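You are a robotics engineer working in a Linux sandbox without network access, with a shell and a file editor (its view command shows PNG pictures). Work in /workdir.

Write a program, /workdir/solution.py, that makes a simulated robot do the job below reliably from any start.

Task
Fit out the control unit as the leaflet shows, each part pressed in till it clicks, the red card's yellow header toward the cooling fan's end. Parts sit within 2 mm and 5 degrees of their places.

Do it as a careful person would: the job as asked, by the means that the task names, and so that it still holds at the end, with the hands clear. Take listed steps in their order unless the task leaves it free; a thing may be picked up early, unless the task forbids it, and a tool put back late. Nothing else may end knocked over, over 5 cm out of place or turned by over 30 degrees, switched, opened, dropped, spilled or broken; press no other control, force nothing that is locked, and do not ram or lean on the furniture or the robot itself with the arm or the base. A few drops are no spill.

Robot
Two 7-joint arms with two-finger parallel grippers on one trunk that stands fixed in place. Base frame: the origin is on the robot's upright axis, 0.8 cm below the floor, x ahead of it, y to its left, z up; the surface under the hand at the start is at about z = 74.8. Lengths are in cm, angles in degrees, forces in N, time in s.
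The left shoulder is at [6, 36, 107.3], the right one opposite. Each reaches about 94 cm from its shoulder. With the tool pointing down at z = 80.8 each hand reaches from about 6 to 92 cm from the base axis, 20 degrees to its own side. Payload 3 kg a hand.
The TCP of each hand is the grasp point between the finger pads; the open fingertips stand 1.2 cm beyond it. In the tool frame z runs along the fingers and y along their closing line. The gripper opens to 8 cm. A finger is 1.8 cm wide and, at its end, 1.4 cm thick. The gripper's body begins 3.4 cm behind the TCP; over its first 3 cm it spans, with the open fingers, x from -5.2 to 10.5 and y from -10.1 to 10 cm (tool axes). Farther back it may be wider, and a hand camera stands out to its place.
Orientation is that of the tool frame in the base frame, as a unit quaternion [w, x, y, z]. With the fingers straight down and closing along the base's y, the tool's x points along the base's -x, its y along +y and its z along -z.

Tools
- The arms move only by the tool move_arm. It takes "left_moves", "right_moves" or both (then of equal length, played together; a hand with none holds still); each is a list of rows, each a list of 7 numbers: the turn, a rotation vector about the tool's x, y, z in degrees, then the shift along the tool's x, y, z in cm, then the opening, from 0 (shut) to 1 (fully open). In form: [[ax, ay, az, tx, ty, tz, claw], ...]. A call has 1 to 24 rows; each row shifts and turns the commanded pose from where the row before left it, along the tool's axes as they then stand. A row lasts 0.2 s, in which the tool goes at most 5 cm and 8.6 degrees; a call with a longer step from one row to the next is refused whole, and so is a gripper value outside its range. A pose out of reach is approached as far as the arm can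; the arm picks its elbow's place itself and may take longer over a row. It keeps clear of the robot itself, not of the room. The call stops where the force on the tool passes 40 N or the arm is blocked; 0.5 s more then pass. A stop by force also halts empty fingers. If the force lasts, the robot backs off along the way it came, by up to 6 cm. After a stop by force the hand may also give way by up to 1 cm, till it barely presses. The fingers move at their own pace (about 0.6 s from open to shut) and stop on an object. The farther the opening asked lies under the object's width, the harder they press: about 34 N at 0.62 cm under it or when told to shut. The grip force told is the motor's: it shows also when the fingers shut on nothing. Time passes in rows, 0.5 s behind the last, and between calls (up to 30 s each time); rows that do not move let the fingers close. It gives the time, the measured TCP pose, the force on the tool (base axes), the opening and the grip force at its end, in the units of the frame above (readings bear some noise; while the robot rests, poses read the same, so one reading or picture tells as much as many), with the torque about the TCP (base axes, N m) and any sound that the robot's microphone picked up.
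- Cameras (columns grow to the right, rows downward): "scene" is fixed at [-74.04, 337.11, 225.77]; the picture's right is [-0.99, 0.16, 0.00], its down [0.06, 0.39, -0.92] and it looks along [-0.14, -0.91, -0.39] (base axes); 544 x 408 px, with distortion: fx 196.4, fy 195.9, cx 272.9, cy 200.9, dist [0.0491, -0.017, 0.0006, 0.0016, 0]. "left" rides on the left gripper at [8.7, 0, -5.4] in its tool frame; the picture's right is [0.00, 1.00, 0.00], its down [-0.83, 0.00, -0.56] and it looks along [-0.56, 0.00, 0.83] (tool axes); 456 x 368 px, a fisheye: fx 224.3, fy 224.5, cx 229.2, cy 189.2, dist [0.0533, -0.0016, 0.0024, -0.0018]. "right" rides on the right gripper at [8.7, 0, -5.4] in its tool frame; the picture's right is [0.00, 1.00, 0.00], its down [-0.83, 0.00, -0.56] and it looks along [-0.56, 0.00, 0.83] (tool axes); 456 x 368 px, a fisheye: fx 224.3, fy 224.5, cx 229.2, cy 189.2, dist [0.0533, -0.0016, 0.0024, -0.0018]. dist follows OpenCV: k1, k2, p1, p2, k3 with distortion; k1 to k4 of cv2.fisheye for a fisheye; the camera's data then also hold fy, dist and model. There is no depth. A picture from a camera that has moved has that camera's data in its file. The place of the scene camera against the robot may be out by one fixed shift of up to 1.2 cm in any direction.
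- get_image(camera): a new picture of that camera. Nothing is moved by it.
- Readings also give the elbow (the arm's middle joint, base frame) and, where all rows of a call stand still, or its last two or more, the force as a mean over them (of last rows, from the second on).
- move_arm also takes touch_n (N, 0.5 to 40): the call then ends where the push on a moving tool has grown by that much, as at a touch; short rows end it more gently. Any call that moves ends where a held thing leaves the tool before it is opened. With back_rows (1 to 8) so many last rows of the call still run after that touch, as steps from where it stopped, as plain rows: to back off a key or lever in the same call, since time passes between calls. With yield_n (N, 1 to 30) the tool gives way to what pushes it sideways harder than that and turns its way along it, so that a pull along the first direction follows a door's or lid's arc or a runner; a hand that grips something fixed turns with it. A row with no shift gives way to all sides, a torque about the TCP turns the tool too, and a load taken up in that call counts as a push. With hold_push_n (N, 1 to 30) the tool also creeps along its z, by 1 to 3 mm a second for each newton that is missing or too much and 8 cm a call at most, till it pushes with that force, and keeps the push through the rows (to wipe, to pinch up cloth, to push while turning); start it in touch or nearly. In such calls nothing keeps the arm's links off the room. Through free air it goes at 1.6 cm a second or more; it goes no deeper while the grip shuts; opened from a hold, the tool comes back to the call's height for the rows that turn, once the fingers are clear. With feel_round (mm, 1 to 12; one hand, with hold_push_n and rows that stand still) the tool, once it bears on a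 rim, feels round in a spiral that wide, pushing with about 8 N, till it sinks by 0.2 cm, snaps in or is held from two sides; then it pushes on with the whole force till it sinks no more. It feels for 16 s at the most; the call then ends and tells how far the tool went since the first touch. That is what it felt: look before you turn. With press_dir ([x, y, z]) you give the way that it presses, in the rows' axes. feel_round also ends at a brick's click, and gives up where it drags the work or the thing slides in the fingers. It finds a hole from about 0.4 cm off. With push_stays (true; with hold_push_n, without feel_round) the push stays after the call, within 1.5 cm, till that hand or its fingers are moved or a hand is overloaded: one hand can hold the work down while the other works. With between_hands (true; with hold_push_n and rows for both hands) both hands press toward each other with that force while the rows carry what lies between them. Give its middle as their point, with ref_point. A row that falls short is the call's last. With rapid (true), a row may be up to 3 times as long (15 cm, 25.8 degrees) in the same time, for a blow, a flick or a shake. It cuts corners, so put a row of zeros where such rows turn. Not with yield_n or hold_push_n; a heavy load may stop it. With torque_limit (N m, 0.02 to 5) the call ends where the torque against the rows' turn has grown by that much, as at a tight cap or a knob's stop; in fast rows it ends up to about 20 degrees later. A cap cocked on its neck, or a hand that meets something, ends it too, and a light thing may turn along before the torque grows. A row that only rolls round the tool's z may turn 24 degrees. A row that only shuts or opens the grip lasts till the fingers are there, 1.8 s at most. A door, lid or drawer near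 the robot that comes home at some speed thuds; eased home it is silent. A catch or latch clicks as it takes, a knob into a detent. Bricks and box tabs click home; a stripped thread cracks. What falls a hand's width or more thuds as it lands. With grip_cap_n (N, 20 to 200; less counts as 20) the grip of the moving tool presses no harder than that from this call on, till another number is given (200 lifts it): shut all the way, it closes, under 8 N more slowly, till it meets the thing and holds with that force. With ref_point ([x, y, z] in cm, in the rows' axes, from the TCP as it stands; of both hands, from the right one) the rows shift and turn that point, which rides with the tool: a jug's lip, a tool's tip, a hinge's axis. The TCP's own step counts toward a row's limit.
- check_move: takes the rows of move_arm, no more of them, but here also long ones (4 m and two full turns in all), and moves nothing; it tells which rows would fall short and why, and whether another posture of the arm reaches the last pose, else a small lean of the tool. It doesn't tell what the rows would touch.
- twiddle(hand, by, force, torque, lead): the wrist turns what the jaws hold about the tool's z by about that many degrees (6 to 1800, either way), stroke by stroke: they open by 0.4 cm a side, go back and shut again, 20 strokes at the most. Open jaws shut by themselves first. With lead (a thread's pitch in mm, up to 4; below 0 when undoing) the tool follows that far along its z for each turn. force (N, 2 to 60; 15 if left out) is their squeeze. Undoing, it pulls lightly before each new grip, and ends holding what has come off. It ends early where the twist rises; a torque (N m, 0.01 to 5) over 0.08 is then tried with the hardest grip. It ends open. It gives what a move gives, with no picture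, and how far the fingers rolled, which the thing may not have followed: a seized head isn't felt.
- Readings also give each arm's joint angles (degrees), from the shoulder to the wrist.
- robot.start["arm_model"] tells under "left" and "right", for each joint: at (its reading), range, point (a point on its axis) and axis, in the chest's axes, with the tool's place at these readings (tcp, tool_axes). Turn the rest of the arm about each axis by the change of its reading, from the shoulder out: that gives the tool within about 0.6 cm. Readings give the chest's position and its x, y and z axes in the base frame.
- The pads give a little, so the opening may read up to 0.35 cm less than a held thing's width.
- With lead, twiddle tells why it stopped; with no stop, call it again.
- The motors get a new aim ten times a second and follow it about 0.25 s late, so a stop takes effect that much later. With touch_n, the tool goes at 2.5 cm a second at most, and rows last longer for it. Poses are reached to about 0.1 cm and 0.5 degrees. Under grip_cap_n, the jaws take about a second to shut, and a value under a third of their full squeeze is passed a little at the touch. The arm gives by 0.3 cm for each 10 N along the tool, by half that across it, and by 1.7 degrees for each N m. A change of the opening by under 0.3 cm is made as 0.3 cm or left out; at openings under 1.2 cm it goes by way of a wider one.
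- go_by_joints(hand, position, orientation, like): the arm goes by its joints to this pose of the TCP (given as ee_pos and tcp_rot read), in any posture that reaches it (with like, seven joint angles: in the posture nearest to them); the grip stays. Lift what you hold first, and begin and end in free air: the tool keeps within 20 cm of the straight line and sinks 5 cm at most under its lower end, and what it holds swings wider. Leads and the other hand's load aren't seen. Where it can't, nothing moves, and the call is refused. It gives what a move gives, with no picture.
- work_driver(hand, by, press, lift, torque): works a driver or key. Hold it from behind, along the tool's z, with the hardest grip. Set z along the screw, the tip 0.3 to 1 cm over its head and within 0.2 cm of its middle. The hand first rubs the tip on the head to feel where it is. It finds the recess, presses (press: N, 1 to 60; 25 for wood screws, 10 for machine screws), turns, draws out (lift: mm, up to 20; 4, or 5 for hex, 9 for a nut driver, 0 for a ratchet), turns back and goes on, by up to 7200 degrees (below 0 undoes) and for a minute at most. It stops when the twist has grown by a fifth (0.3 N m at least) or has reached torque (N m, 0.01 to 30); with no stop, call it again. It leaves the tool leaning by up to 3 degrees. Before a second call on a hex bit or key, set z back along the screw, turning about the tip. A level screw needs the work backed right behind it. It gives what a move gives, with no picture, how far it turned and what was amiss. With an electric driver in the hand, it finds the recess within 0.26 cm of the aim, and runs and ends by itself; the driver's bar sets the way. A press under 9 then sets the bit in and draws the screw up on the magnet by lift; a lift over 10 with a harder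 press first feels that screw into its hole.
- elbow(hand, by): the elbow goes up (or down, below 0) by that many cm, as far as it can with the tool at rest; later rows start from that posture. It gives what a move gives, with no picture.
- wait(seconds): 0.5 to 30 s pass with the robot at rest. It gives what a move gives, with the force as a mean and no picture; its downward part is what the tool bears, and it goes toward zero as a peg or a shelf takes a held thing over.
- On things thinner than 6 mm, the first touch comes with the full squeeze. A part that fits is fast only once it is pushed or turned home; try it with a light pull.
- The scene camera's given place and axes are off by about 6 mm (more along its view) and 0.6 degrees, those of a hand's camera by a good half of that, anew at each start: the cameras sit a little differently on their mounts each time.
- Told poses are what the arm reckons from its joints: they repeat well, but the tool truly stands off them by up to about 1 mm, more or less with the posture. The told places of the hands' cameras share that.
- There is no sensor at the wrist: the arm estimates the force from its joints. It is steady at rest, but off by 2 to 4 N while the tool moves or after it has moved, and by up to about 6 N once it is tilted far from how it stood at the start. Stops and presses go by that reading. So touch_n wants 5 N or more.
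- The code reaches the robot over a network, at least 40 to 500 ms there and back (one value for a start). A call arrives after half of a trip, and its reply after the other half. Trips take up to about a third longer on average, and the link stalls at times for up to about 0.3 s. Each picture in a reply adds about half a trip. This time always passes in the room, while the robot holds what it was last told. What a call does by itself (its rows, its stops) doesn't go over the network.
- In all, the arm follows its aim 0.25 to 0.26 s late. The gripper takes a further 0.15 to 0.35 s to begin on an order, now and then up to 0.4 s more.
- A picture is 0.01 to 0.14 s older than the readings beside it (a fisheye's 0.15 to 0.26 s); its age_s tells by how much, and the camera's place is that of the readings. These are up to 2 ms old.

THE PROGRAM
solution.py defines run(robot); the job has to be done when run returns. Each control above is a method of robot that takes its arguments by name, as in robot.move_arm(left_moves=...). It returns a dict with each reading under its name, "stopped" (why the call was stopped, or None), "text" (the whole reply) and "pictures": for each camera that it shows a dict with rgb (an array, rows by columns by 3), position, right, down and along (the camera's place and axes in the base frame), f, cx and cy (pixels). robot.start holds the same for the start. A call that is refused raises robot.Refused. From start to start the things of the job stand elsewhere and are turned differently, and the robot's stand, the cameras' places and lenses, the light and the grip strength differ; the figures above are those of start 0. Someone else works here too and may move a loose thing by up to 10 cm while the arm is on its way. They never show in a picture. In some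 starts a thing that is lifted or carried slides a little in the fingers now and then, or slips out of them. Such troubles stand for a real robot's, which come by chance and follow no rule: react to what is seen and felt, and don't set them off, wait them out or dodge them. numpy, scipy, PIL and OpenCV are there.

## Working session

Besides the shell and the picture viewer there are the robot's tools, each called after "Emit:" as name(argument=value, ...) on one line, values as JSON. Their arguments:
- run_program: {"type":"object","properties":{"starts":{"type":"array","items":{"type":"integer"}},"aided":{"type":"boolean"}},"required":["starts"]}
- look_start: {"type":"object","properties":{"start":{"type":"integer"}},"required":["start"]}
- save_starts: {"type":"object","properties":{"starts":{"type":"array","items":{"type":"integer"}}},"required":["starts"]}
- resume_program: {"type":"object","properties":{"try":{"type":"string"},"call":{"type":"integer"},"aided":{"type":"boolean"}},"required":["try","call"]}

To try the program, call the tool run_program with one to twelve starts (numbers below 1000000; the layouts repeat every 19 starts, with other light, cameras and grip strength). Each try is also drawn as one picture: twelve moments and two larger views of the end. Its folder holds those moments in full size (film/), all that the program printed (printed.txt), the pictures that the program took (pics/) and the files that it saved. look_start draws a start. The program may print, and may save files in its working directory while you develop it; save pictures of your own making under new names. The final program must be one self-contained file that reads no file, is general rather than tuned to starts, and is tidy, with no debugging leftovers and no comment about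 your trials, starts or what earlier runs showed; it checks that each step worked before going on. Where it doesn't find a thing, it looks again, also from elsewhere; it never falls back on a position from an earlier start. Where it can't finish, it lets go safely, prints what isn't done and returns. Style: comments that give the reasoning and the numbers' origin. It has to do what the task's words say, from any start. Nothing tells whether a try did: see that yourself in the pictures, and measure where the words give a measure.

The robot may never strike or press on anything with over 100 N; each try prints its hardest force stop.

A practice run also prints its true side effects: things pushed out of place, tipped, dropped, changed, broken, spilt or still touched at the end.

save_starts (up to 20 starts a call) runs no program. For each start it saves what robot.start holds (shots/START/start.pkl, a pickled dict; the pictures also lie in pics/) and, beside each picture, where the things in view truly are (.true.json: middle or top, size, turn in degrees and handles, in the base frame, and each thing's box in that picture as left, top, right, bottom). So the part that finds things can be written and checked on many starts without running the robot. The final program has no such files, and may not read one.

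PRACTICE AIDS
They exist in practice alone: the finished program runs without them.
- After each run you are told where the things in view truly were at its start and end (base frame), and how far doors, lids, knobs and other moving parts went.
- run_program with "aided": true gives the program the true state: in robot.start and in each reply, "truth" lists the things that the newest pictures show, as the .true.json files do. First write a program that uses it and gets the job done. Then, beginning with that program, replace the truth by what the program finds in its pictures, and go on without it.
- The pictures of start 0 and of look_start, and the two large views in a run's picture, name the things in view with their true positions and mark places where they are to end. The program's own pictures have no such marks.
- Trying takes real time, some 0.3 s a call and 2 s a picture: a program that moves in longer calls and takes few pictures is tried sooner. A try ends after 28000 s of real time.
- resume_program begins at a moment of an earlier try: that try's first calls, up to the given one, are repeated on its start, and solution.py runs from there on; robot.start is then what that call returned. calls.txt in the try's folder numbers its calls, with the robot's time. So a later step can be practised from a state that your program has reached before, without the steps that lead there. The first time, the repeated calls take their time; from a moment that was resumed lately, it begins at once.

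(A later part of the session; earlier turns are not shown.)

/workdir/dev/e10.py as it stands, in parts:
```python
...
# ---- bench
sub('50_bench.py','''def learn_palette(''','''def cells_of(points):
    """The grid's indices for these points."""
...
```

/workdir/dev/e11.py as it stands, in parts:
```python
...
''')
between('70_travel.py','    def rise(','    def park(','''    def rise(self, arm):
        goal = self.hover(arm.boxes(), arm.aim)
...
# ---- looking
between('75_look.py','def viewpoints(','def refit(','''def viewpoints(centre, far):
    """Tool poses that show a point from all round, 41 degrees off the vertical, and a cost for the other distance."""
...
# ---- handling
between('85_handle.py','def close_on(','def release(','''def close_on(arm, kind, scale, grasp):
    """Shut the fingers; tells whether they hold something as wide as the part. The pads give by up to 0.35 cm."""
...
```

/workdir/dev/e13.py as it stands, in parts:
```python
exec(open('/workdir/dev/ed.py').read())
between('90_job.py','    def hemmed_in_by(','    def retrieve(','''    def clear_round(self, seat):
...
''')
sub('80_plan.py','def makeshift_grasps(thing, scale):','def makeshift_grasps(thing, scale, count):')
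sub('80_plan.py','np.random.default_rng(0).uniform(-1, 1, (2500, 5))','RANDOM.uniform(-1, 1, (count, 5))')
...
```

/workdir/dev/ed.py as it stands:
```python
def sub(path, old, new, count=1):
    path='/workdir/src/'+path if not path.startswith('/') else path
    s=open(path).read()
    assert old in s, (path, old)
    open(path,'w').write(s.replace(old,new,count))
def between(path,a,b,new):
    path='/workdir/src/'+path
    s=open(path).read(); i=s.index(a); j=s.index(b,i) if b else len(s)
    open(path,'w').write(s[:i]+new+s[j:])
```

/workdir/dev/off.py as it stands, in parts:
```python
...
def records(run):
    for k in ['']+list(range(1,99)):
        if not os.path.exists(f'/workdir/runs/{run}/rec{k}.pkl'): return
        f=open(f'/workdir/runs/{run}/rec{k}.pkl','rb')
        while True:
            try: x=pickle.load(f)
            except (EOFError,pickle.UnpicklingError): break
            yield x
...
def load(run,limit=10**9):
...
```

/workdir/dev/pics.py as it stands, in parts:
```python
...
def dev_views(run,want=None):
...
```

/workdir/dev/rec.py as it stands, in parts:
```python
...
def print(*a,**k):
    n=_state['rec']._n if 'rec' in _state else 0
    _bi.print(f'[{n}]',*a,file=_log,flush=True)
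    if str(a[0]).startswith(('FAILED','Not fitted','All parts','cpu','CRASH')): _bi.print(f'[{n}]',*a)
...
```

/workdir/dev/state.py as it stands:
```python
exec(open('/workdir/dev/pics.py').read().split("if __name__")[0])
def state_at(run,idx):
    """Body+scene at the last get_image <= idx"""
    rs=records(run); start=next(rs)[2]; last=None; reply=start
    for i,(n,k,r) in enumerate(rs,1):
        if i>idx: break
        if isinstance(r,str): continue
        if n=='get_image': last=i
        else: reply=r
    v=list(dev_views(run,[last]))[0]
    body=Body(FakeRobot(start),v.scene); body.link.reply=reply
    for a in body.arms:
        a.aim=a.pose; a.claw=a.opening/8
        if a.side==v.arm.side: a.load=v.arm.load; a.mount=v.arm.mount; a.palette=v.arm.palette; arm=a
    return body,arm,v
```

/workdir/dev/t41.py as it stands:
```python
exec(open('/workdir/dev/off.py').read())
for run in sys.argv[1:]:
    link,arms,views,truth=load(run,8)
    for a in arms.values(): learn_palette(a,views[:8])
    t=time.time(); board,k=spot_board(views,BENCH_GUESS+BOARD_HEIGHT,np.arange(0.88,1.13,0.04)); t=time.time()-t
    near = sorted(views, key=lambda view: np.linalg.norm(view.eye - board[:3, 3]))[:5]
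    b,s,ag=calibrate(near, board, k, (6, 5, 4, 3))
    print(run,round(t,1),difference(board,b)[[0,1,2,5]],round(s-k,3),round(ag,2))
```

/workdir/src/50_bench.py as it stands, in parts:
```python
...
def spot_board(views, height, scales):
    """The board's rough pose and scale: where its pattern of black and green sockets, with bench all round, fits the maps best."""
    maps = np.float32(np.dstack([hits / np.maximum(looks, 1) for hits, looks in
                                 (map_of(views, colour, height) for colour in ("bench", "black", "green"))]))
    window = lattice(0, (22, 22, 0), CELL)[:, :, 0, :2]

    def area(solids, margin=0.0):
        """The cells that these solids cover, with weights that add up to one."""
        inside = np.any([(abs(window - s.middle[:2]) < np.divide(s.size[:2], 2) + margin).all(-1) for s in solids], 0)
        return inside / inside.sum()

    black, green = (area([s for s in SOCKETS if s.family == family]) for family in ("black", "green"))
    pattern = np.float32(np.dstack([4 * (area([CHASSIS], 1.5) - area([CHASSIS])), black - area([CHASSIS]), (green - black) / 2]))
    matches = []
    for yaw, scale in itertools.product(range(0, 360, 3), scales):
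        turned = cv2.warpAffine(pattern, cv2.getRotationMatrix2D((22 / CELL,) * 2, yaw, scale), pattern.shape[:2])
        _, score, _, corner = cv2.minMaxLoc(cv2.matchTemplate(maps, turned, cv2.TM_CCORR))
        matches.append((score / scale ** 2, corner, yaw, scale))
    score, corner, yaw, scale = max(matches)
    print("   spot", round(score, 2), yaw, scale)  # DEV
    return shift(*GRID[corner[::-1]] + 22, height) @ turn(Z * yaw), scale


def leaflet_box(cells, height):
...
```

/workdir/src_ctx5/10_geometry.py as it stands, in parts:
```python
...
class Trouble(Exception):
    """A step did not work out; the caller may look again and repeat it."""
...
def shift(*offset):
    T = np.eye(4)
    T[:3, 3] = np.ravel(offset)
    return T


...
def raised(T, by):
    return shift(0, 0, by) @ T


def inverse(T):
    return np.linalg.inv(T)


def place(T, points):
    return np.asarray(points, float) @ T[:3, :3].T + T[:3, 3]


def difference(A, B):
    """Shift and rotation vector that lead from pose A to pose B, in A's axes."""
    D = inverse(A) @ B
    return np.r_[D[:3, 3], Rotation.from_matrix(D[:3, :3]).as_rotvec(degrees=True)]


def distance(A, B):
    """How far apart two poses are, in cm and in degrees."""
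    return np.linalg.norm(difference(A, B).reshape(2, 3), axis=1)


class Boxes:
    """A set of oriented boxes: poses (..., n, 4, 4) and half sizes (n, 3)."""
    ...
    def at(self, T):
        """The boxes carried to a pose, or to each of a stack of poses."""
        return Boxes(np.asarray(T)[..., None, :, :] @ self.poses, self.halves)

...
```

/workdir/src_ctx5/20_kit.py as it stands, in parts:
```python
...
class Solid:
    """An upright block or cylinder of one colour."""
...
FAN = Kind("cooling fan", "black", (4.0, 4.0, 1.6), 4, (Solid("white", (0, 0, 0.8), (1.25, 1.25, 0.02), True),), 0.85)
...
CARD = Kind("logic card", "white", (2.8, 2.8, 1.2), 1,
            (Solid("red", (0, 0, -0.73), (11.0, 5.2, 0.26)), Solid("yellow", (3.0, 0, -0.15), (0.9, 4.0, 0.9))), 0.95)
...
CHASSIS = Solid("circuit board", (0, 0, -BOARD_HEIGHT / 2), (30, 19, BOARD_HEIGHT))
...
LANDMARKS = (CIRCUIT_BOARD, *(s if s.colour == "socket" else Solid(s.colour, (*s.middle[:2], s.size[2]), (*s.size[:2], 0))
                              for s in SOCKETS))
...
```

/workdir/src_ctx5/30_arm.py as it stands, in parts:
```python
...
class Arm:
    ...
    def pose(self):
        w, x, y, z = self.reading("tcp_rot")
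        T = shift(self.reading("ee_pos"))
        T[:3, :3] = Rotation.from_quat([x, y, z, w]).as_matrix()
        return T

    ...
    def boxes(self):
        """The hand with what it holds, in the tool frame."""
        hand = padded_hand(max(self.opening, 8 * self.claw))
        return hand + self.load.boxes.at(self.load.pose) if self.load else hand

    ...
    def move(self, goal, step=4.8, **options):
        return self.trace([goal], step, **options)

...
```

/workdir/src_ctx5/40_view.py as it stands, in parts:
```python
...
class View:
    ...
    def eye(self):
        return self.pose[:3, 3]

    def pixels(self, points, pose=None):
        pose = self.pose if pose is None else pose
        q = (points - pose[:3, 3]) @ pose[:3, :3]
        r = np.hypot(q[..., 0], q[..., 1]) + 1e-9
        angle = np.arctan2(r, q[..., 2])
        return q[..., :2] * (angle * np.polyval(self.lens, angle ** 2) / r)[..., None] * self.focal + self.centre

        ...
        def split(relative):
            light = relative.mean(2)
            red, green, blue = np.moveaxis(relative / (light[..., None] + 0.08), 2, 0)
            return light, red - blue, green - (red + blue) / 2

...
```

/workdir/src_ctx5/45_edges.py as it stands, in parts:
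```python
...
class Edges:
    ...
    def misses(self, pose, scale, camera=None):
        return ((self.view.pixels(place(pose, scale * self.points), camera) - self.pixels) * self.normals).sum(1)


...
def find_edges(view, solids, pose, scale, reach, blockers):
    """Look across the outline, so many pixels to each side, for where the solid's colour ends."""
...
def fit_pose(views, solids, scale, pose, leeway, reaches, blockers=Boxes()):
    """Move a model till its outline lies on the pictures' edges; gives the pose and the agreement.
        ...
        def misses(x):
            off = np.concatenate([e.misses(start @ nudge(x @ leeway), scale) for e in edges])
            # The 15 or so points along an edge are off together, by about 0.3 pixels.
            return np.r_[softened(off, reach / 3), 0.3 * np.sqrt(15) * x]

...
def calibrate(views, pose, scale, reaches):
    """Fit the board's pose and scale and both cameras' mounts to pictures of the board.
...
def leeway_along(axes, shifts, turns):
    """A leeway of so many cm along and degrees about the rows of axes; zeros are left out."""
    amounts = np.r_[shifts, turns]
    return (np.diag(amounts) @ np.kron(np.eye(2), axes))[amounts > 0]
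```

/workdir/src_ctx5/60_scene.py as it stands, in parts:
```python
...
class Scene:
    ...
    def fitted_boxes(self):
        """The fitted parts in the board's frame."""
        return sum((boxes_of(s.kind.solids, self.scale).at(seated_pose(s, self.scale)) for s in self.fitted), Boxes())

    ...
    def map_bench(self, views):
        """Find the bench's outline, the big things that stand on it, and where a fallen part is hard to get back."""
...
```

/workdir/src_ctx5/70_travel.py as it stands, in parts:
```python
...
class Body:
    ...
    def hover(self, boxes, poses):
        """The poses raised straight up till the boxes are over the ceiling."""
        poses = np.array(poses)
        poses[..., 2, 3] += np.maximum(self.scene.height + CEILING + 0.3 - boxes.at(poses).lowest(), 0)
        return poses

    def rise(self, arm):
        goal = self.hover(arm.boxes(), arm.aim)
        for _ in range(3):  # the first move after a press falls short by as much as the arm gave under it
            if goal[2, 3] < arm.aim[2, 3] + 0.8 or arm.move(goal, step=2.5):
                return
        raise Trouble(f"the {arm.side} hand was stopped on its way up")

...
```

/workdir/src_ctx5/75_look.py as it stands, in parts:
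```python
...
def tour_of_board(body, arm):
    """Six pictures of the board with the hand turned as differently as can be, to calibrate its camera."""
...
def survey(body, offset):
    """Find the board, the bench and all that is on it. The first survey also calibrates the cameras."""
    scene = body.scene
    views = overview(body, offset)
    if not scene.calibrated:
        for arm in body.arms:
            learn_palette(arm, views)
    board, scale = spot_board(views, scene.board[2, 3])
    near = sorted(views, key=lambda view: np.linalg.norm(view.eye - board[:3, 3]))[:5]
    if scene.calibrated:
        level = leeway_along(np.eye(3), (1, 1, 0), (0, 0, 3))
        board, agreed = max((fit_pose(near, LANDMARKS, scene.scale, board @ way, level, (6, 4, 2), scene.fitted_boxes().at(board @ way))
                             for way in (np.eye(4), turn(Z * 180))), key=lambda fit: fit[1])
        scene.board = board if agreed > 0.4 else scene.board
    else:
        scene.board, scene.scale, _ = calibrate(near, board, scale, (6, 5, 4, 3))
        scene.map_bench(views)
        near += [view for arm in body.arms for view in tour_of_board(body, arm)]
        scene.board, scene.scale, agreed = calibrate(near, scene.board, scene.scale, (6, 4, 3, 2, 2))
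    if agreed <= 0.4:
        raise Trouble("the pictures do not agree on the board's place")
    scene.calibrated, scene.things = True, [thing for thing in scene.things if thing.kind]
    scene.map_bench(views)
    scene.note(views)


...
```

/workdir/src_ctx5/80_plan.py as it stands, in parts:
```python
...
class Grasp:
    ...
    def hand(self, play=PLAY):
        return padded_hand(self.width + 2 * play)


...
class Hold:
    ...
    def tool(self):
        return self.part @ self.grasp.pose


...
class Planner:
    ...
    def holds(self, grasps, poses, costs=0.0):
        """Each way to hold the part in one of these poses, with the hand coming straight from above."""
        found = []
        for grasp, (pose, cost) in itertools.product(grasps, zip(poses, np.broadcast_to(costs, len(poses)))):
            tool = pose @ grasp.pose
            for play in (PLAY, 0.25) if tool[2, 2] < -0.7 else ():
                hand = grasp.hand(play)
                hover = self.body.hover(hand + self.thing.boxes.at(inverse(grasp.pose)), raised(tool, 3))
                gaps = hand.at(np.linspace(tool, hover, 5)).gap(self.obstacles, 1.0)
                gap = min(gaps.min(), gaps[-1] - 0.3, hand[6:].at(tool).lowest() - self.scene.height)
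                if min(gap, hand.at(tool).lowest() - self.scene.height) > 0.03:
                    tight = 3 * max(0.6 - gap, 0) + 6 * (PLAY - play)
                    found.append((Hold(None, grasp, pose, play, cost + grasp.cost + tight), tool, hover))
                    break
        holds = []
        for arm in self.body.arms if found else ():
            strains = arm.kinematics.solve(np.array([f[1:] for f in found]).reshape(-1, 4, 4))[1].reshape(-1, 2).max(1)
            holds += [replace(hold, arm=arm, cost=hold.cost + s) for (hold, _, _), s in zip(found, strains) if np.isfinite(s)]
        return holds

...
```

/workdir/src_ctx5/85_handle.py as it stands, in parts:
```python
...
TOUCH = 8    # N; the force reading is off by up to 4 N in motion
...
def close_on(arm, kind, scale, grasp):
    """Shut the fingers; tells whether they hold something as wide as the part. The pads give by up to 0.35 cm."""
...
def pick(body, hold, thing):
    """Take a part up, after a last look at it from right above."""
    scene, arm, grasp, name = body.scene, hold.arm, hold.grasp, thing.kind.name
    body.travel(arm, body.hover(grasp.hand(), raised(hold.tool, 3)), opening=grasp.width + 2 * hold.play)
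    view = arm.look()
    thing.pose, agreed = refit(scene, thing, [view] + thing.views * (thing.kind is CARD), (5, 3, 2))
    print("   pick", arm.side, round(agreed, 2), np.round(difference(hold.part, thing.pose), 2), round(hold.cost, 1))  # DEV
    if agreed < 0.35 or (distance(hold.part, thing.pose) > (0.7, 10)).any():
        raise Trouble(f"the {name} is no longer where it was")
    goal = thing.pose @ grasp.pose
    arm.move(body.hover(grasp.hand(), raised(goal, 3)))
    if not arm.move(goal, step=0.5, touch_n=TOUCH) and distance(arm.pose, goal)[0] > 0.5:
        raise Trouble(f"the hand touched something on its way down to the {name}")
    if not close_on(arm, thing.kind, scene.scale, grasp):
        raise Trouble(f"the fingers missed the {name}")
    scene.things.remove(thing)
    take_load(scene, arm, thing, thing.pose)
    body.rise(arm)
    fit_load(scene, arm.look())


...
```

```bash
cd /workdir && cat > /tmp/e.py <<'E'
exec(open('/workdir/dev/ed.py').read())
sub('50_bench.py','4 * (area([CHASSIS], 1.5) - area([CHASSIS]))','4 * (area([CHASSIS], 2) - area([CHASSIS], 0.5))')
E
python3 /tmp/e.py; cat dev/pics.py; cat > dev/t42.py <<'E'
exec(open('/workdir/dev/pics.py').read().split("if __name__")[0])
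for run in sys.argv[1:]:
    idx=[]
    for i,(n,k,r) in enumerate(records(run)):
        if n=='get_image' and abs(r['pictures'][k['camera']]['position'][2]-112)<1.0: idx.append((i,k['camera']))
    groups=[]; j=0
    while j+8<=len(idx):
        g=idx[j:j+8]
        if [c for _,c in g]==['left','right']*4 and g[-1][0]-g[0][0]<25: groups.append([i for i,_ in g]); j+=8
        else: j+=1
    for g in groups[1:]:
        views=list(dev_views(run,g)); sc=views[0].scene
        board,k=spot_board(views,sc.board[2,3],[sc.scale])
        print(run,g[0],len(sc.fitted),difference(sc.board,board)[[0,1,5]])
E
python3 dev/t42.py 016_start26 016_start31 016_start30 015_start22 016_start27 016_start28| paste - -
```

```text
exec(open('/workdir/dev/off.py').read())
# pics.py run ncols scale idx... : pictures with the board and load models drawn on
def dev_views(run,want=None):
    rs=records(run); start=next(rs)[2]; link=Link(FakeRobot(start))
    for i,(n,k,r) in enumerate(rs,1):
        if isinstance(r,str): continue
        if n!='get_image': link.reply=r; continue
        if want is not None and i>max(want): return
        if want is not None and i not in want: continue
        cur=link.reply; link.reply=start; a=Arm(link,k['camera']); link.reply=cur
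        d=r.get('dev'); sc=Scene()
        if d:
            a.mount,a.palette=d['mount'],d['palette']; sc.board,sc.scale=d['board'],d['scale']; sc.fitted=[SEATS[j] for j in d['fitted']]
            if d.get('outline') is not None:
                sc.outline=d['outline']; sc.clutter=Boxes(*d['clutter']); sc.hazard=np.ones(GRID.shape[:2])
                sc.top=cv2.fillConvexPoly(np.zeros(GRID.shape[:2],np.uint8),np.int32((sc.outline-GRID[0,0])/CELL)[...,::-1].copy(),1)
            if d['load']: kd=KINDS[d['load'][0]]; a.load=Thing(kd,d['load'][1],boxes_of(kd.solids,sc.scale),{})
            sc.things=[Thing(None if t[0] is None else KINDS[t[0]],t[1],Boxes([np.eye(4)],t[2]) if t[0] is None else boxes_of(KINDS[t[0]].solids,sc.scale),{}) for t in d['things']]
        v=View(r['pictures'][k['camera']],a); v.index=i; v.truth=r.get('truth',[]); v.scene=sc
        yield v
def overlay(v,sc=1,dots=True):
    im=cv2.resize(np.clip(v.rgb,0,255).astype(np.uint8),None,fx=sc,fy=sc,interpolation=cv2.INTER_CUBIC); s=v.scene; b=copy(v); b.held=Boxes()
    def draw(view,solids,pose,col):
        for _,_,px,_ in visible_outlines(view,solids,pose,s.scale,Boxes()):
            for p in px: cv2.circle(im,tuple(np.round((p+.5)*sc-.5).astype(int).tolist()),0 if sc<2 else 1,col,-1)
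    if dots and v.arm.palette is not None:
        draw(v,LANDMARKS,s.board,(255,255,0))
        if v.arm.load: draw(b,v.arm.load.kind.outlined,v.tool@v.arm.load.pose,(255,0,255))
        for t in s.things:
            if t.kind: draw(v,t.kind.outlined,t.pose,(0,255,255))
    im=np.ascontiguousarray(im[::-1,::-1]); cv2.putText(im,str(v.index),(4,18),0,.6,(255,255,255),2)
    return im
if __name__=='__main__' and len(sys.argv)>4:
    sheet([overlay(v,float(sys.argv[3])) for v in dev_views(sys.argv[1],[int(x) for x in sys.argv[4:]])],int(sys.argv[2]),flip=False)
   spot 1.56 264 1.0009364552747297	016_start26 239 4 [0.12 0.34 0.47]
   spot 1.46 264 1.0009364552747297	016_start26 562 12 [-0.39 -0.11  0.51]
   spot 1.45 264 1.0009364552747297	016_start26 599 12 [-0.38 -0.14  0.34]
   spot 1.43 264 1.0009364552747297	016_start26 636 12 [-0.37 -0.14  0.38]
   spot 1.46 264 1.0009364552747297	016_start26 657 12 [-0.36 -0.15  0.41]
   spot 1.43 264 1.0009364552747297	016_start26 718 12 [ 0.12 -0.1   0.35]
   spot 1.42 264 1.0009364552747297	016_start26 739 12 [ 0.12 -0.09  0.37]
   spot 1.45 264 1.0009364552747297	016_start26 811 12 [-0.36 -0.15  0.39]
   spot 1.44 264 1.0009364552747297	016_start26 832 12 [-0.38 -0.15  0.32]
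   spot 1.43 264 1.0009364552747297	016_start26 888 12 [0.08 0.41 0.36]
   spot 1.43 264 1.0009364552747297	016_start26 909 12 [ 0.14 -0.09  0.39]
   spot 1.44 264 1.0009364552747297	016_start26 973 12 [-0.37 -0.15  0.34]
   spot 1.44 264 1.0009364552747297	016_start26 994 12 [ 0.12 -0.09  0.39]
   spot 1.46 264 1.0009364552747297	016_start26 1065 12 [-0.36 -0.15  0.38]
   spot 1.46 264 1.0009364552747297	016_start26 1086 12 [-0.39 -0.13  0.35]
   spot 1.44 111 0.9728988188575772	016_start31 517 12 [ 0.32 -0.07 -0.17]
   spot 1.43 273 0.9955491965750571	015_start22 206 4 [-0.27  0.23  1.1 ]
   spot 1.36 270 0.9955491965750571	015_start22 456 11 [-0.2   0.33 -1.44]
```

```bash
cd /workdir && cat > /tmp/e.py <<'E'
exec(open('/workdir/dev/ed.py').read())
sub('50_bench.py','''    print("   spot", round(score, 2), yaw, scale)  # DEV
''','''    print("   spot", round(score, 2), yaw, scale)  # DEV
    if score < 0.9:  # a flawless match would give 2.2
        raise Trouble("the board is not in sight")
''')
between('75_look.py','    board, scale = spot_board','    if agreed <= 0.4','''    board, scale = spot_board(views, scene.board[2, 3], [scene.scale] if scene.calibrated else np.arange(0.92, 1.1, 0.04))
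    near = sorted(views, key=lambda view: np.linalg.norm(view.eye - board[:3, 3]))[:5]
    if scene.calibrated:
        level = leeway_along(np.eye(3), (1, 1, 0), (0, 0, 3))
        scene.board, agreed = fit_pose(near, LANDMARKS, scale, board, level, (6, 4, 2), scene.fitted_boxes().at(board))
    else:
        scene.board, scene.scale, _ = calibrate(near, board, scale, (6, 5, 4, 3))
        scene.map_bench(views)
        near += [view for arm in body.arms for view in tour_of_board(body, arm)]
        scene.board, scene.scale, agreed = calibrate(near, scene.board, scene.scale, (6, 4, 3, 2, 2))
''')
E
python3 /tmp/e.py; python3 dev/t41.py 016_start24 009_start9 016_start31 | paste - -; grep -E "^\[(5[3-9][0-9]|6[0-3][0-9])\]" runs/016_start26/log.txt; cat dev/calls.py; python3 dev/calls.py 016_start26 548 558
```

```text
   spot 1.57 255 1.0	016_start24 5.4 [0.08 0.01 0.26 0.56] -0.031 0.89
   spot 1.51 81 0.9600000000000001	009_start9 5.1 [-0.39  0.02  0.47  0.28] -0.021 0.91
   spot 1.84 111 0.9600000000000001	016_start31 5.0 [ 0.02 -0.13 -0.6   0.07] 0.015 0.9
[531]    swing left False True [-141.    4.  117.  126.   -4.   56.  -22.] [-12.  -1. -12. 125.  -0.  56. -24.] [0.2 0.5]
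[534]    route right right True 0.0 1089.3
[537]    load right 0.69 0.69 [ 0.04  0.01 -0.02] [ 0.   0.7 -0. ]
[537]    board 0.81 [ 0.01  0.02  0.01  0.    0.   -0.1 ]
[540]    touch 0.73 0 [-0.12  0.11 -0.73 -0.09  0.07  0.11]
[541]    press {'feel_round': 4} 0.03 1 [ 0.07 -0.02] [0.7, 0.7, 0.3]
[543] The board pillar is in.
[546]    examine logic card [ 0.99 -0.28] 0.73 0.86
[549]    examine logic card [ 1.05 -0.22] 0.84 0.84
[554]    pick left 0.89 [-0.03 -0.15  0.06 -0.42  0.08 -0.14] 2.1
[556] Looking again: the hand touched something on its way down to the logic card.
[582]    examine logic card [ 1.03 -0.15] 0.64 0.88
[585]    examine logic card [ 0.81 -0.13] 1.01 0.88
[591]    pick left 0.87 [ 0.05 -0.06  0.03 -0.2   0.57  0.56] 2.1
[593] Looking again: the hand touched something on its way down to the logic card.
[619]    examine logic card [ 1.06 -0.07] 0.55 0.86
[622]    examine logic card [ 0.84 -0.07] 0.95 0.86
[628]    pick left 0.87 [ 0.04 -0.07  0.04 -0.2   0.46  0.49] 2.1
[630] Looking again: the hand touched something on its way down to the logic card.
exec(open('/workdir/dev/off.py').read())
run,a,b=sys.argv[1],int(sys.argv[2]),int(sys.argv[3])
for i,(n,k,r) in enumerate(records(run)):
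    if i>b: break
    if i<a: continue
    if isinstance(r,str): print(i,n,'REFUSED',r[:100]); continue
    if n=='get_image': print(i,'image',k['camera']); continue
    h='left' if 'left_moves' in k or k.get('hand')=='left' else 'right'
    rows=k.get(h+'_moves',[])
    print(i,n[:4],h[0],len(rows),{x:y for x,y in k.items() if x in('touch_n','hold_push_n','feel_round')},'t',r['time'],r[h+'_ee_pos'],'F',r[h+'_ft_force'],'o',r[h+'_opening'],r.get('heard') or '',(r['stopped'] or '')[:110])
548 wait r 0 {} t 1115.4 [46.24, -35.33, 92.98] F [0.5, 0.6, -0.4] o 8.0  
549 image right
550 move r 14 {} t 1119.4 [53.86, -57.94, 104.06] F [0.6, 1.0, -0.5] o 8.0  
551 move l 24 {} t 1125.0 [43.07, 1.67, 91.01] F [1.5, 1.2, -2.7] o 3.35  
552 move l 14 {} t 1128.3 [36.91, -30.14, 83.68] F [2.1, -0.3, -0.2] o 3.35  
553 wait r 0 {} t 1129.6 [53.88, -57.9, 104.05] F [0.5, 1.1, 0.0] o 8.0  
554 image left
555 move l 1 {} t 1130.5 [37.36, -30.18, 83.57] F [0.7, -0.3, -1.6] o 3.35  
556 move l 16 {'touch_n': 8} t 1134.1 [37.37, -30.29, 77.14] F [2.5, 1.5, -0.8] o 3.35  stopped in row 15 (left hand): the force on the tool changed by as much as was asked; the commanded pose now l
557 move l 3 {} t 1135.3 [37.27, -30.22, 83.4] F [0.6, -1.3, -2.6] o 3.35  
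558 move l 24 {} t 1141.5 [48.4, 13.37, 96.8] F [0.9, -1.0, -2.7] o 7.97  
```

```bash
cd /workdir && cat dev/zoomkind.py; python3 dev/zoomkind.py 016_start26 "logic card" 8 546 549 554; cat > /tmp/t.py <<'E'
exec(open('/workdir/dev/state.py').read())
for run,idxs in (('016_start26',(554,591,628,711,966,1125)),('016_start31',(509,))):
  for idx in idxs:
    body,arm,v=state_at(run,idx+2)
    sc=body.scene; card=[t for t in sc.things if t.kind is CARD]
    if not card: continue
    card=card[0]
    print(idx,arm.side,'h',round(sc.height,2),'card',card.pose[:3,3],card.pose[2,:3]); g=inverse(card.pose)@arm.pose; print(g[:3])
    print([ (t.pose[:3,3],t.boxes.halves) for t in sc.things if not t.kind and distance(t.pose,card.pose)[0]<15])
E
python3 /tmp/t.py; grep -E "^\[11[0-3][0-9]\]" runs/016_start26/log.txt
```

```text
exec(open('/workdir/dev/pics.py').read().split("if __name__")[0])
# zoomkind.py run kindname r idx...
r=int(sys.argv[3]); ims=[]; V=list(dev_views(sys.argv[1],[int(x) for x in sys.argv[4:]]))
for v in V:
    c=[t for t in v.scene.things if t.kind and sys.argv[2] in t.kind.name]
    if c: t=min(c,key=lambda t:np.linalg.norm(t.pose[:3,3]-v.eye)); p=t.pose[:3,3]
    print(v.index,p,round(np.linalg.norm(p-v.eye),1))
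    im=np.ascontiguousarray(crop(v,v.rgb,p,r,240/2/r)[::-1,::-1]); cv2.putText(im,str(v.index),(4,18),0,.6,(255,255,255),2); ims.append(im)
sheet(ims,min(len(ims),5),flip=False)
546 [ 37.66 -30.3   74.67] 26.7
549 [ 37.52 -30.27  74.85] 26.6
554 [ 37.6  -30.27  74.94] 16.5
554 left h 73.16 card [ 37.6  -30.27  74.94] [-0.01 -0.43  0.9 ]
[[-1.    0.01 -0.   -0.09]
 [ 0.01  1.   -0.   -0.75]
 [ 0.   -0.   -1.    2.07]]
[(array([ 39.07, -32.1 ,  73.76]), array([[3.17, 0.7 , 0.6 ]]))]
591 left h 73.16 card [ 37.67 -30.36  75.02] [ 0.01 -0.44  0.9 ]
[[-1.   -0.01 -0.01 -0.09]
 [-0.01  1.   -0.   -0.71]
 [ 0.01 -0.   -1.    2.01]]
[(array([ 42.81, -25.9 ,  73.76]), array([[4.36, 3.34, 0.6 ]]))]
628 left h 73.16 card [ 37.7  -30.37  75.  ] [ 0.01 -0.44  0.9 ]
[[-1.   -0.01 -0.01  0.03]
 [-0.01  1.   -0.01 -0.76]
 [ 0.01 -0.01 -1.    2.07]]
[(array([ 42.78, -25.89,  73.76]), array([[4.33, 3.31, 0.6 ]]))]
711 left h 73.16 card [ 37.73 -30.37  75.03] [ 0.   -0.43  0.9 ]
[[ 1.    0.    0.   -0.05]
 [ 0.   -1.   -0.   -0.64]
 [ 0.    0.   -1.    1.99]]
[(array([ 43.05, -25.73,  73.76]), array([[4.14, 3.25, 0.6 ]]))]
966 left h 73.16 card [ 37.78 -30.45  75.05] [ 0.   -0.44  0.9 ]
[[ 1.    0.    0.    0.02]
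 [ 0.   -1.    0.   -0.7 ]
 [ 0.   -0.   -1.    2.  ]]
[(array([ 42.99, -25.7 ,  73.76]), array([[4.14, 3.15, 0.6 ]]))]
509 right h 74.22 card [ 69.15 -31.42  75.86] [ 0.   -0.37  0.93]
[[-1.   -0.    0.   -0.08]
 [-0.    1.    0.01 -0.46]
 [-0.    0.01 -1.    2.01]]
[(array([ 63.59, -28.32,  74.8 ]), array([[4.23, 3.28, 0.58]]))]
[1115]    locate logic card [ 37.8 -26.2  73.4] 0.92
[1131]    located [ 37.82 -30.54  75.07] [ 0.   -0.44  0.9 ] 0.87
[1134]    pick left 0.88 [-0.02 -0.01 -0.01 -0.15 -0.23 -0.02] 0.0
```

View /workdir/view/a.png

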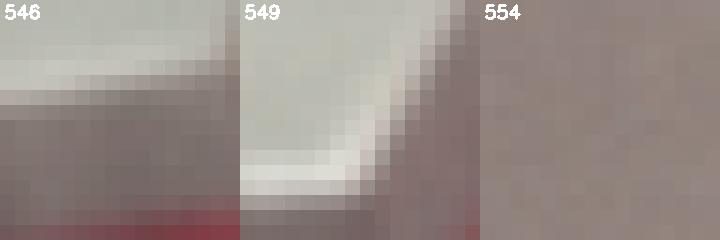

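```bash
cd /workdir && cat > /tmp/e.py <<'E'
exec(open('/workdir/dev/ed.py').read())
sub('70_travel.py','''    def rise(self, arm):''','''    def stand_off(self, boxes, tool):
        """From where the hand goes down to this pose: over the ceiling, and in its pads' plane, so that they pass a part that lies aslant."""
        up = Z - tool[2, 1] * tool[:3, 1]
        return shift(up / up[2] * (self.hover(boxes, raised(tool, 3)) - tool)[2, 3]) @ tool

    def rise(self, arm):''')
sub('80_plan.py','hover = self.body.hover(hand + self.thing.boxes.at(inverse(grasp.pose)), raised(tool, 3))','hover = self.body.stand_off(hand + self.thing.boxes.at(inverse(grasp.pose)), tool)')
sub('85_handle.py','body.hover(grasp.hand(), raised(hold.tool, 3))','body.stand_off(grasp.hand(), hold.tool)')
between('85_handle.py','    arm.move(body.hover(grasp.hand(), raised(goal, 3)))','    scene.things.remove(thing)','''    above = body.stand_off(grasp.hand(), goal)
    arm.move(above)
    touched = not arm.move(goal, step=0.5, touch_n=TOUCH) and distance(arm.pose, goal)[0] > 0.5
    if touched or not close_on(arm, thing.kind, scene.scale, grasp):
        arm.move(above, step=2.5)
        raise Trouble(f"the hand touched something on its way down to the {name}" if touched else f"the fingers missed the {name}")
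''')
E
python3 /tmp/e.py; dev/lg.sh 016_start26 630 1140
```

```text
[630] the hand touched something on its way down to the logic card.|[689] locate logic card [38.5 -27.1 73.8] 1.0|[707] located [37.73 -30.37 75.03] [0. -0.43 0.9 ] 0.88|[713] the hand touched something on its way down to the logic card.|[771] locate logic card [60. 9.7 76.6] 0.85|[789] located [59.61 9.55 76.2 ] [0.68 -0.73 0.09] 0.2|[789] locate logic card [56.4 8.9 76.2] 0.56|[807] located [59.42 8.41 76.59] [-0.15 -0.85 0.5 ] 0.19|[807] no logic card is in sight.|[861] locate logic card [37.8 -26.2 73.4] 0.89|[881] the left hand fell short.|[944] locate logic card [38.6 -27.2 73.8] 1.0|[962] located [37.78 -30.45 75.05] [0. -0.44 0.9 ] 0.88|[968] the hand touched something on its way down to the logic card.|[1026] locate logic card [58. 9.3 78.2] 0.35|[1044] located [58.42 9.5 77.42] [-0.67 0.47 0.58] 0.2|[1044] locate logic card [61.6 8.1 75.4] 0.23|[1061] located [59.45 8.45 76.61] [0.02 -0.03 1. ] 0.23|[1061] no logic card is in sight.|[1115] locate logic card [37.8 -26.2 73.4] 0.92|[1131] located [37.82 -30.54 75.07] [0. -0.44 0.9 ] 0.87|
```

```bash
cd /workdir && awk '{n=substr($1,2)+0} n>=195&&n<=300' runs/016_start26/log.txt | cut -c1-120; python3 dev/ins.py 015_start2{0,1,2,9} 016_start{23,25,26,27,28,30,31} | tail -30; cat dev/ins.py
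```

```text
[196]    examine cooling fan [1.89  nan] 0.32 0.92
[199]    pick right 0.92 [ 0.01 -0.01  0.    0.    0.   -0.15] 0.0
[205]    load right 0.82 0.82 [-0.08 -0.01  0.01] [-0.  -2.7  0. ]
[205]    route right right True 0.9 392.7
[209]    load right 0.51 0.51 [-0.03  0.03  0.01] [ 0.  -0.8  0. ]
[209]    board 0.86 [-0.09 -0.02  0.06  0.    0.   -0.17]
[212]    touch 0.27 0 [ 0.07  0.08 -0.27  0.23  0.27  0.24]
[213]    press {} 0.14 0 [0.09 0.02] [-12.1, -3.3, 30.8]
[214]    press {'feel_round': 4} 0.04 0 [0.   0.17] [-2.0, -0.8, 4.6]
[215]    press {} -0.05 0 [0.02 0.12] [-12.2, -4.5, 28.9]
[219]    load right 0.6 0.6 [-0.01  0.02  0.08] [-0.1 -2.3  0.1]
[219]    board 0.85 [ 0.02 -0.01  0.05  0.    0.    0.02]
[222]    touch 0.06 0 [ 0.07 -0.02 -0.05  0.39 -0.02  0.03]
[223]    press {} -0.01 0 [0.12 0.01] [-12.2, -6.4, 30.8]
[224]    press {'feel_round': 4} 0.03 0 [-0.24  0.16] [0.6, 3.1, 9.6]
[225]    press {} -0.07 0 [-0.21  0.11] [-4.5, -0.5, 30.2]
[227] Looking again: the cooling fan did not click in.
[227]    route right right False 1.5 451.7
[231]    load right 0.88 0.88 [-0.11 -0.01 -0.11] [-0.2 -0.6  0.2]
[259]    examine cooling fan [2.07  nan] 0.49 0.92
[262]    pick right 0.92 [-0.03  0.04  0.    0.    0.    0.18] 0.0
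[268]    load right 0.81 0.81 [-0.04 -0.01  0.05] [-0.  -2.7  0. ]
[268]    route right right True 0.9 512.9
[271]    load right 0.83 0.83 [-0.06  0.01  0.06] [-0.1 -1.   0.1]
[271]    board 0.94 [-0.04 -0.02  0.07  0.    0.   -0.08]
[274]    touch 0.03 0 [-0.12 -0.02 -0.04  0.1  -0.52  0.03]
[275]    press {} -0.21 1 [-0.1  -0.04] [-12.5, -7.5, 28.6]
[278] The cooling fan is in.
[281]    examine yellow fuse [  nan   nan   nan -0.03] 0.2 1.0
[285]    examine yellow fuse [ 0.3    nan   nan -0.03] 0.24 1.0
[289]    pick left 1.0 [ 0.   -0.04  0.07  0.04  0.   -0.  ] 0.0
[295]    load left 1.0 1.0 [-0.03  0.   -0.01] [ 0.   1.1 -0. ]
[295]    route left right True 0.0 559.8
  29@651 T0.62 F0.04(+0.13,+0.02)* L(-0.08,-0.15,+0.1)
  29@686 T0.15 P-0.01(+0.10,+0.02)* L(+0.11,-0.17,+0.8)
  23@663 T0.15 P0.02(+0.00,-0.00)* L(-0.03,+0.05,+0.2)
  23@698 T0.10 P-0.03(+0.02,-0.05)* L(-0.01,+0.03,-0.1)
  23@752 T0.14 P0.01(+0.04,+0.03)* L(-0.01,+0.00,-0.0)
  23@785 T0.14 P-0.01(+0.02,-0.01)* L(+0.03,+0.06,-0.0)
  25@590 T0.16 P0.04(-0.05,-0.03)* L(+0.03,-0.03,+0.4)
  25@620 T0.12 P-0.00(-0.06,-0.02)* L(+0.05,-0.02,+0.3)
  25@652 T0.13 P0.01(-0.01,-0.04)* L(-0.00,-0.02,+0.1)
  25@682 T0.54 F-0.07(+0.01,+0.00)* L(-0.03,-0.01,+0.1)
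  26@1203 T0.17 P0.01(+0.02,-0.06)* L(+0.04,-0.04,-0.2)
  26@1240 T0.18 P0.04(+0.07,-0.01)* L(+0.12,-0.02,+0.9)
  26@1276 T0.64 F0.00(+0.01,-0.00)* L(+0.07,-0.06,+0.7)
  26@1403 T0.15 P0.01(+0.02,-0.04)* L(+0.00,+0.00,-0.8)
  27@493 T0.16 P0.03(+0.05,-0.02)* L(-0.01,-0.10,+0.3)
  27@530 T0.65 F-0.02(+0.06,-0.04)* L(-0.04,+0.08,-0.8)
  27@561 T0.13 P-0.00(+0.02,-0.05)* L(+0.01,+0.03,-0.1)
  27@594 T0.15 P0.06(+0.03,-0.02)* L(+0.03,+0.04,+0.1)
  28@556 T0.19 P0.05(+0.04,+0.01)* L(+0.07,-0.01,+0.6)
  28@591 T0.16 P0.04(+0.00,-0.02)* L(+0.02,-0.02,+0.2)
  28@621 T0.14 P0.00(+0.05,-0.02)* L(-0.04,-0.00,-0.2)
  28@652 T0.17 P0.02(+0.04,+0.00)* L(-0.02,+0.03,-0.2)
  30@523 T0.67 F0.03(-0.00,-0.00)* L(-0.02,-0.06,+0.0)
  30@558 T0.16 P0.01(+0.00,+0.01)* L(+0.03,-0.06,+0.2)
  30@591 T0.67 F-0.07(-0.03,+0.03)* L(+0.01,-0.00,-0.2)
  30@620 T0.73 F0.01(-0.01,+0.01)* L(-0.03,-0.05,-0.0)
  31@589 T0.57 F-0.01(+0.01,+0.00)* L(+0.02,+0.02,-0.0)
  31@621 T0.55 F-0.00(-0.01,-0.00)* L(-0.04,+0.05,-0.3)
  31@650 T0.64 F0.08(+0.02,+0.02)* L(+0.04,-0.05,+0.5)
  31@684 T0.16 P0.04(+0.04,-0.01)* L(-0.01,-0.02,+0.0)
import re,sys,collections,numpy as np
np.set_printoptions(precision=2,suppress=True,linewidth=170)
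num=lambda s:[float(x) for x in re.findall(r'-?\d+\.?\d*(?:e-?\d+)?',s)]
S=collections.defaultdict(list)
for run in sys.argv[1:]:
    cur=[];loads=[]
    for l in open(f'/workdir/runs/{run}/log.txt'):
        n=l.split(']')[0][1:]; b=l.split(']',1)[1].strip() if ']' in l else ''
        if b.startswith('pick'): loads=[]
        if b.startswith('load'): v=num(b); loads.append((v[2],v[4],v[6]))
        if b.startswith('touch'): v=num(b); cur.append(f'T{v[0]:.2f}'+('*' if v[1] else ''))
        if b.startswith('press'): v=num(b.split('}')[1]); cur.append(('F' if 'feel' in b else 'P')+f'{v[0]:.2f}({v[2]:+.2f},{v[3]:+.2f})'+('*' if v[1] else ''))
        m=re.match('The (.*) is in',b)
        if m: S[m[1].split()[-1]].append(f"{run[9:]}@{n} "+' '.join(cur)+' L'+''.join(f'({a:+.2f},{b:+.2f},{c:+.1f})' for a,b,c in loads[-1:])); cur=[]
for k,v in S.items(): print(k); print('\n'.join('  '+x for x in v))
```

```bash
cd /workdir && python3 dev/ins.py 014_start{4,7,13,16} 015_start2{0,1,2,9} 016_start{23,25,26,27,28,30,31} | awk '/^[a-z]/{k=$1} k=="fan"' | cut -c1-250; python3 dev/calls.py 016_start26 211 216 | cut -c1-170;  python3 - <<'E'
exec(open('/workdir/dev/off.py').read())
for i,(n,k,r) in enumerate(records('016_start26')):
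    if i in (213,214,224,275): print(i,r['text'][:420].replace('\n',' | '))
    if i>275: break
E
```

```text
fan
  4@436 T0.15 P0.03(-0.11,+0.03)* L(-0.19,+0.03,+3.0)
  7@516 T0.17 P0.01(+0.11,+0.03) F-0.00(-0.33,-0.01) P-0.20(-0.24,+0.01) T0.05 P-0.05(-0.05,+0.00) F-0.25(-0.01,-0.04) P-0.25(+0.01,+0.00) T0.07 P-0.05(-0.13,+0.06) F-0.16(-0.06,+0.01)* L(-0.06,+0.04,-0.1)
  13@324 T0.04 P-0.10(-0.16,+0.07)* L(-0.11,-0.01,+1.7)
  16@292 T0.32 F-0.10(-0.08,-0.03)* L(-0.17,+0.01,+3.2)
  20@174 T0.09 P-0.11(-0.19,+0.03)* L(-0.05,+0.06,-0.8)
  21@179 T0.07 P-0.10(-0.04,+0.05)* L(-0.02,+0.03,-0.9)
  22@235 T0.55 F0.28(+0.38,+0.04) T0.42 F0.29(+0.19,+0.18) T0.05 P-0.18(-0.12,-0.01)* L(-0.04,+0.03,-0.3)
  29@288 T0.10 P-0.10(-0.03,+0.05)* L(-0.06,+0.06,-0.4)
  23@306 T0.37 F-0.08(-0.07,-0.00)* L(-0.11,+0.02,+1.2)
  25@253 T0.25 P-0.08(-0.20,+0.04)* L(-0.14,+0.04,+1.3)
  26@278 T0.27 P0.14(+0.09,+0.02) F0.04(+0.00,+0.17) P-0.05(+0.02,+0.12) T0.06 P-0.01(+0.12,+0.01) F0.03(-0.24,+0.16) P-0.07(-0.21,+0.11) T0.03 P-0.21(-0.10,-0.04)* L(-0.06,+0.06,-1.0)
  27@211 T0.36 F-0.05(-0.13,-0.03)* L(-0.16,+0.04,+2.0)
  28@246 T0.16 P-0.06(-0.09,+0.04)* L(-0.04,+0.04,-0.9)
  30@221 T0.47 F-0.14(-0.15,-0.03)* L(-0.07,+0.05,-0.5)
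  31@230 T0.22 P0.05(-0.05,-0.01) F-0.21(-0.08,+0.04)* L(-0.04,+0.04,-0.7)
211 move r 6 {'touch_n': 8} t 404.0 [61.09, -12.47, 80.07] F [0.3, -0.1, 1.9] o 3.9  
212 move r 12 {'touch_n': 6} t 406.6 [61.05, -12.5, 79.1] F [0.0, 1.1, 2.6] o 3.9  stopped in row 10 (right hand): the force on the tool changed by as much as was asked; 
213 move r 4 {'hold_push_n': 30} t 408.0 [61.09, -12.44, 78.97] F [-12.1, -3.3, 30.8] o 3.9  
214 move r 4 {'hold_push_n': 30, 'feel_round': 4} t 419.7 [60.99, -12.58, 78.87] F [-2.0, -0.8, 4.6] o 3.92  stopped in row 4 (right hand): it sank and bears again, or is
215 move r 4 {'hold_push_n': 30} t 421.1 [61.02, -12.53, 78.78] F [-12.2, -4.5, 28.9] o 3.92  
216 move r 2 {} t 422.2 [61.01, -12.64, 82.01] F [0.4, 0.5, 0.6] o 3.92  
213 time: 408.0 | left_ee_pos: [53.93, 57.97, 104.01] | left_tcp_rot: [-0.001, 0.0, 1.0, -0.002] | left_ft_force: [0.9, -0.8, -1.2] | left_mean force: [0.84, -0.72, -1.19] | left_torque: [0.23, 0.21, 0.28] | left_opening: 5.33 | left_grasp_force: 0.1 | left_joint angles: [6.6, -1.5, -31.0, 124.9, -0.8, 56.5, -24.0] | left_elbow: [12.7, 39.49, 139.09] | right_ee_pos: [61.09, -12.44, 78.97] | right_tcp_rot: [0.001, 0.997, -0.058, 0.04] | right_ft
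214 time: 419.7 | left_ee_pos: [54.02, 57.97, 103.95] | left_tcp_rot: [-0.001, 0.0, 1.0, -0.002] | left_ft_force: [2.2, 0.9, -1.2] | left_mean force: [1.14, 0.25, -1.41] | left_torque: [-0.05, 0.11, 0.21] | left_opening: 5.33 | left_grasp_force: 0.1 | left_joint angles: [6.5, -1.5, -31.0, 124.9, -0.8, 56.5, -24.0] | left_elbow: [12.7, 39.49, 139.09] | right_ee_pos: [60.99, -12.58, 78.87] | right_tcp_rot: [-0.045, 0.998, -0.042, -0.012] | right_
224 time: 448.6 | left_ee_pos: [53.99, 57.98, 103.95] | left_tcp_rot: [-0.001, 0.0, 1.0, -0.002] | left_ft_force: [1.5, 0.3, -1.8] | left_mean force: [1.21, 0.13, -1.77] | left_torque: [-0.05, 0.24, 0.11] | left_opening: 5.33 | left_grasp_force: 0.0 | left_joint angles: [6.5, -1.5, -31.0, 124.9, -0.8, 56.5, -24.0] | left_elbow: [12.7, 39.49, 139.09] | right_ee_pos: [60.7, -12.54, 78.93] | right_tcp_rot: [-0.024, 0.996, -0.043, 0.071] | right_ft
275 time: 525.3 | left_ee_pos: [61.65, 45.8, 105.26] | left_tcp_rot: [-0.081, 0.0, 0.997, -0.004] | left_ft_force: [1.1, -0.4, -1.1] | left_mean force: [1.11, -0.4, -0.94] | left_torque: [0.17, 0.0, 0.1] | left_opening: 8.0 | left_grasp_force: 0.0 | left_joint angles: [5.1, 9.7, -15.6, 107.6, 1.3, 72.3, -11.0] | left_elbow: [19.31, 37.01, 137.1] | right_ee_pos: [60.98, -12.51, 78.7] | right_tcp_rot: [-0.026, 0.058, 0.998, 0.001] | right_ft_forc
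```

```bash
cd /workdir && cat dev/zoomload.py; python3 dev/zoomload.py 016_start26 3 205 209 219
```

```text
exec(open('/workdir/dev/pics.py').read().split("if __name__")[0])
# zoomload.py run ncols idx... : crop round the load, with the fitted outline
ims=[]
for v in dev_views(sys.argv[1],[int(x) for x in sys.argv[3:]]):
    if v.arm.load: fit_load(v.scene,v)
    im=overlay(v,3)[::-1,::-1]
    c=(v.pixels(place(v.tool,[0,0,1.5]))*3).astype(int)
    im=np.ascontiguousarray(im[c[1]-190:c[1]+190,c[0]-220:c[0]+220][::-1,::-1]); cv2.putText(im,str(v.index),(4,18),0,.6,(255,255,255),2); ims.append(im)
sheet(ims,int(sys.argv[2]),flip=False)
   load right 0.82 0.82 [-0.08 -0.01  0.01] [-0.  -2.7  0. ]
   load right 0.51 0.51 [-0.03  0.03  0.01] [ 0.  -0.8  0. ]
   load right 0.6 0.6 [-0.01  0.02  0.08] [-0.1 -2.3  0.1]
```

View /workdir/view/a.png

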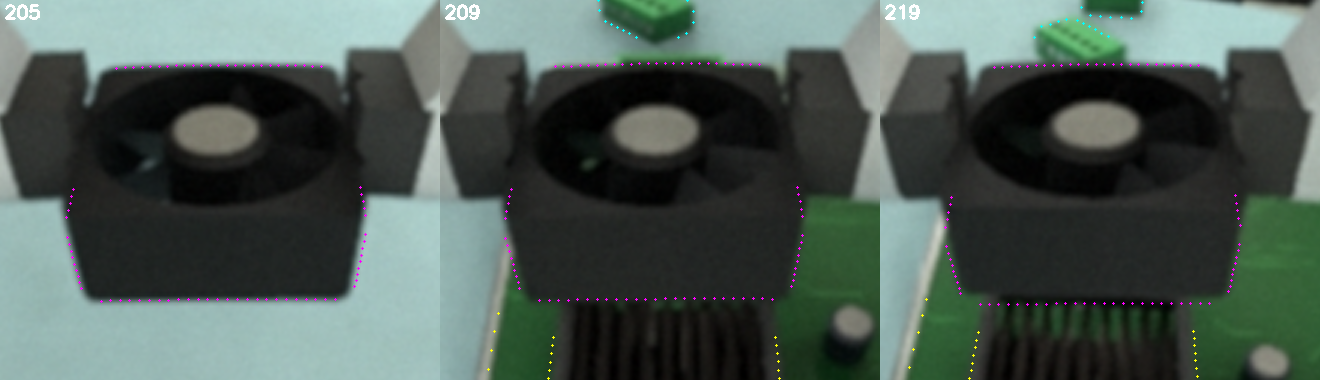

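```bash
cd /workdir && cat > dev/t43.py <<'E'
exec(open('/workdir/dev/pics.py').read().split("if __name__")[0])
RUNS='014_start4 014_start7 014_start13 014_start16 015_start20 015_start21 015_start22 015_start29 016_start23 016_start25 016_start26 016_start27 016_start28 016_start30 016_start31'.split()
f='/tmp/fanviews.pkl'
if not os.path.exists(f):
    D={}
    for run in RUNS:
        prev=[]; got=[]
        for v in dev_views(run):
            v.arm.link=None
            if v.arm.load and v.arm.load.kind is FAN:
                got.append(v)
                if len(got)==2: break
            elif not got: prev=(prev+[v])[-2:]
        D[run]=[v.index for v in prev+got]
    pickle.dump(D,open(f,'wb'))
D=pickle.load(open(f,'rb'))
VIEWS={run:list(dev_views(run,idx)) for run,idx in D.items()}
E
cat > /tmp/t.py <<'E'
exec(open('/workdir/dev/t43.py').read())
# measure hub and body on the bench and in hand, taking the pick pose as true
for run,vs in VIEWS.items():
    v=vs[2]; sc=v.scene; bare=copy(v); bare.held=Boxes(); pose=v.tool@v.arm.load.pose
    out=[]
    hub=Solid('pale',(0,0,.8),(1.25,1.25,.02),True)
    for w,p in ((bare,pose),(vs[1],pose*0+[t for t in vs[1].scene.things if t.kind is FAN][0].pose)):
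        if w is vs[1]: p=fit_pose([w],FAN.outlined,sc.scale,p,leeway_along(p[:3,:3],(.5,.5,0),(0,0,6)),(5,3,2))[0]
        e=find_edges(w,[hub],p,sc.scale,4,Boxes())
        def m(x):
            pts=e.points*[x[0],x[0],1]+[0,0,x[1]]
            return ((w.pixels(place(p,sc.scale*pts))-e.pixels)*e.normals).sum(1)
        r=least_squares(m,[1,0],loss='cauchy',f_scale=.5); out+=[1.25*r.x[0],.8+r.x[1]]
    e=find_edges(bare,FAN.outlined,pose,sc.scale,4,Boxes()); ms=e.misses(pose,sc.scale)
    up=e.normals[:,1]
    print(run,np.array(out),'body misses far/near/sides',np.array([np.median(ms[up>.8]),np.median(ms[up<-.8]),np.median(ms[e.normals[:,0]>.7]),np.median(ms[e.normals[:,0]<-.7])]))
E
python3 /tmp/t.py
```

```text
014_start4 [1.21 0.84 1.23 0.79] body misses far/near/sides [-1.92  0.2   1.06  2.6 ]
014_start7 [1.26 0.78 1.25 0.8 ] body misses far/near/sides [-0.5  -0.88  0.63  2.64]
014_start13 [1.25 0.84 1.27 0.79] body misses far/near/sides [-1.23 -0.24  1.52  0.84]
014_start16 [1.24 0.81 1.26 0.79] body misses far/near/sides [-0.88 -0.13  2.26  0.36]
015_start20 [1.25 0.89 1.26 0.81] body misses far/near/sides [-2.18  1.78  0.54  3.  ]
015_start21 [1.3  0.79 1.29 0.82] body misses far/near/sides [-0.67 -0.87  1.83  0.32]
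015_start22 [1.25 0.8  1.24 0.81] body misses far/near/sides [ nan 0.89 0.78 1.31]
015_start29 [1.34 0.77 1.25 0.77] body misses far/near/sides [-0.23 -1.18 -0.61  2.64]
016_start23 [1.25 0.81 1.29 0.77] body misses far/near/sides [-1.06 -0.46  1.23  2.08]
016_start25 [1.21 0.84 1.23 0.8 ] body misses far/near/sides [-1.46  0.38  1.44  1.01]
016_start26 [1.27 0.86 1.29 0.79] body misses far/near/sides [-1.81  0.36  1.3   1.98]
016_start27 [1.25 0.79 1.28 0.8 ] body misses far/near/sides [-0.99 -0.73  1.56  1.19]
016_start28 [1.15 0.86 1.25 0.78] body misses far/near/sides [-1.91  0.05 -0.88  2.94]
016_start30 [1.24 0.81 1.26 0.81] body misses far/near/sides [-1.14 -0.53  0.79  2.01]
016_start31 [1.24 0.81 1.27 0.81] body misses far/near/sides [-1.17 -0.39  1.49  1.06]
numpy/_core/fromnumeric.py:3860: RuntimeWarning: Mean of empty slice.
  return _methods._mean(a, axis=axis, dtype=dtype,
numpy/_core/_methods.py:144: RuntimeWarning: invalid value encountered in scalar divide
  ret = ret.dtype.type(ret / rcount)
```

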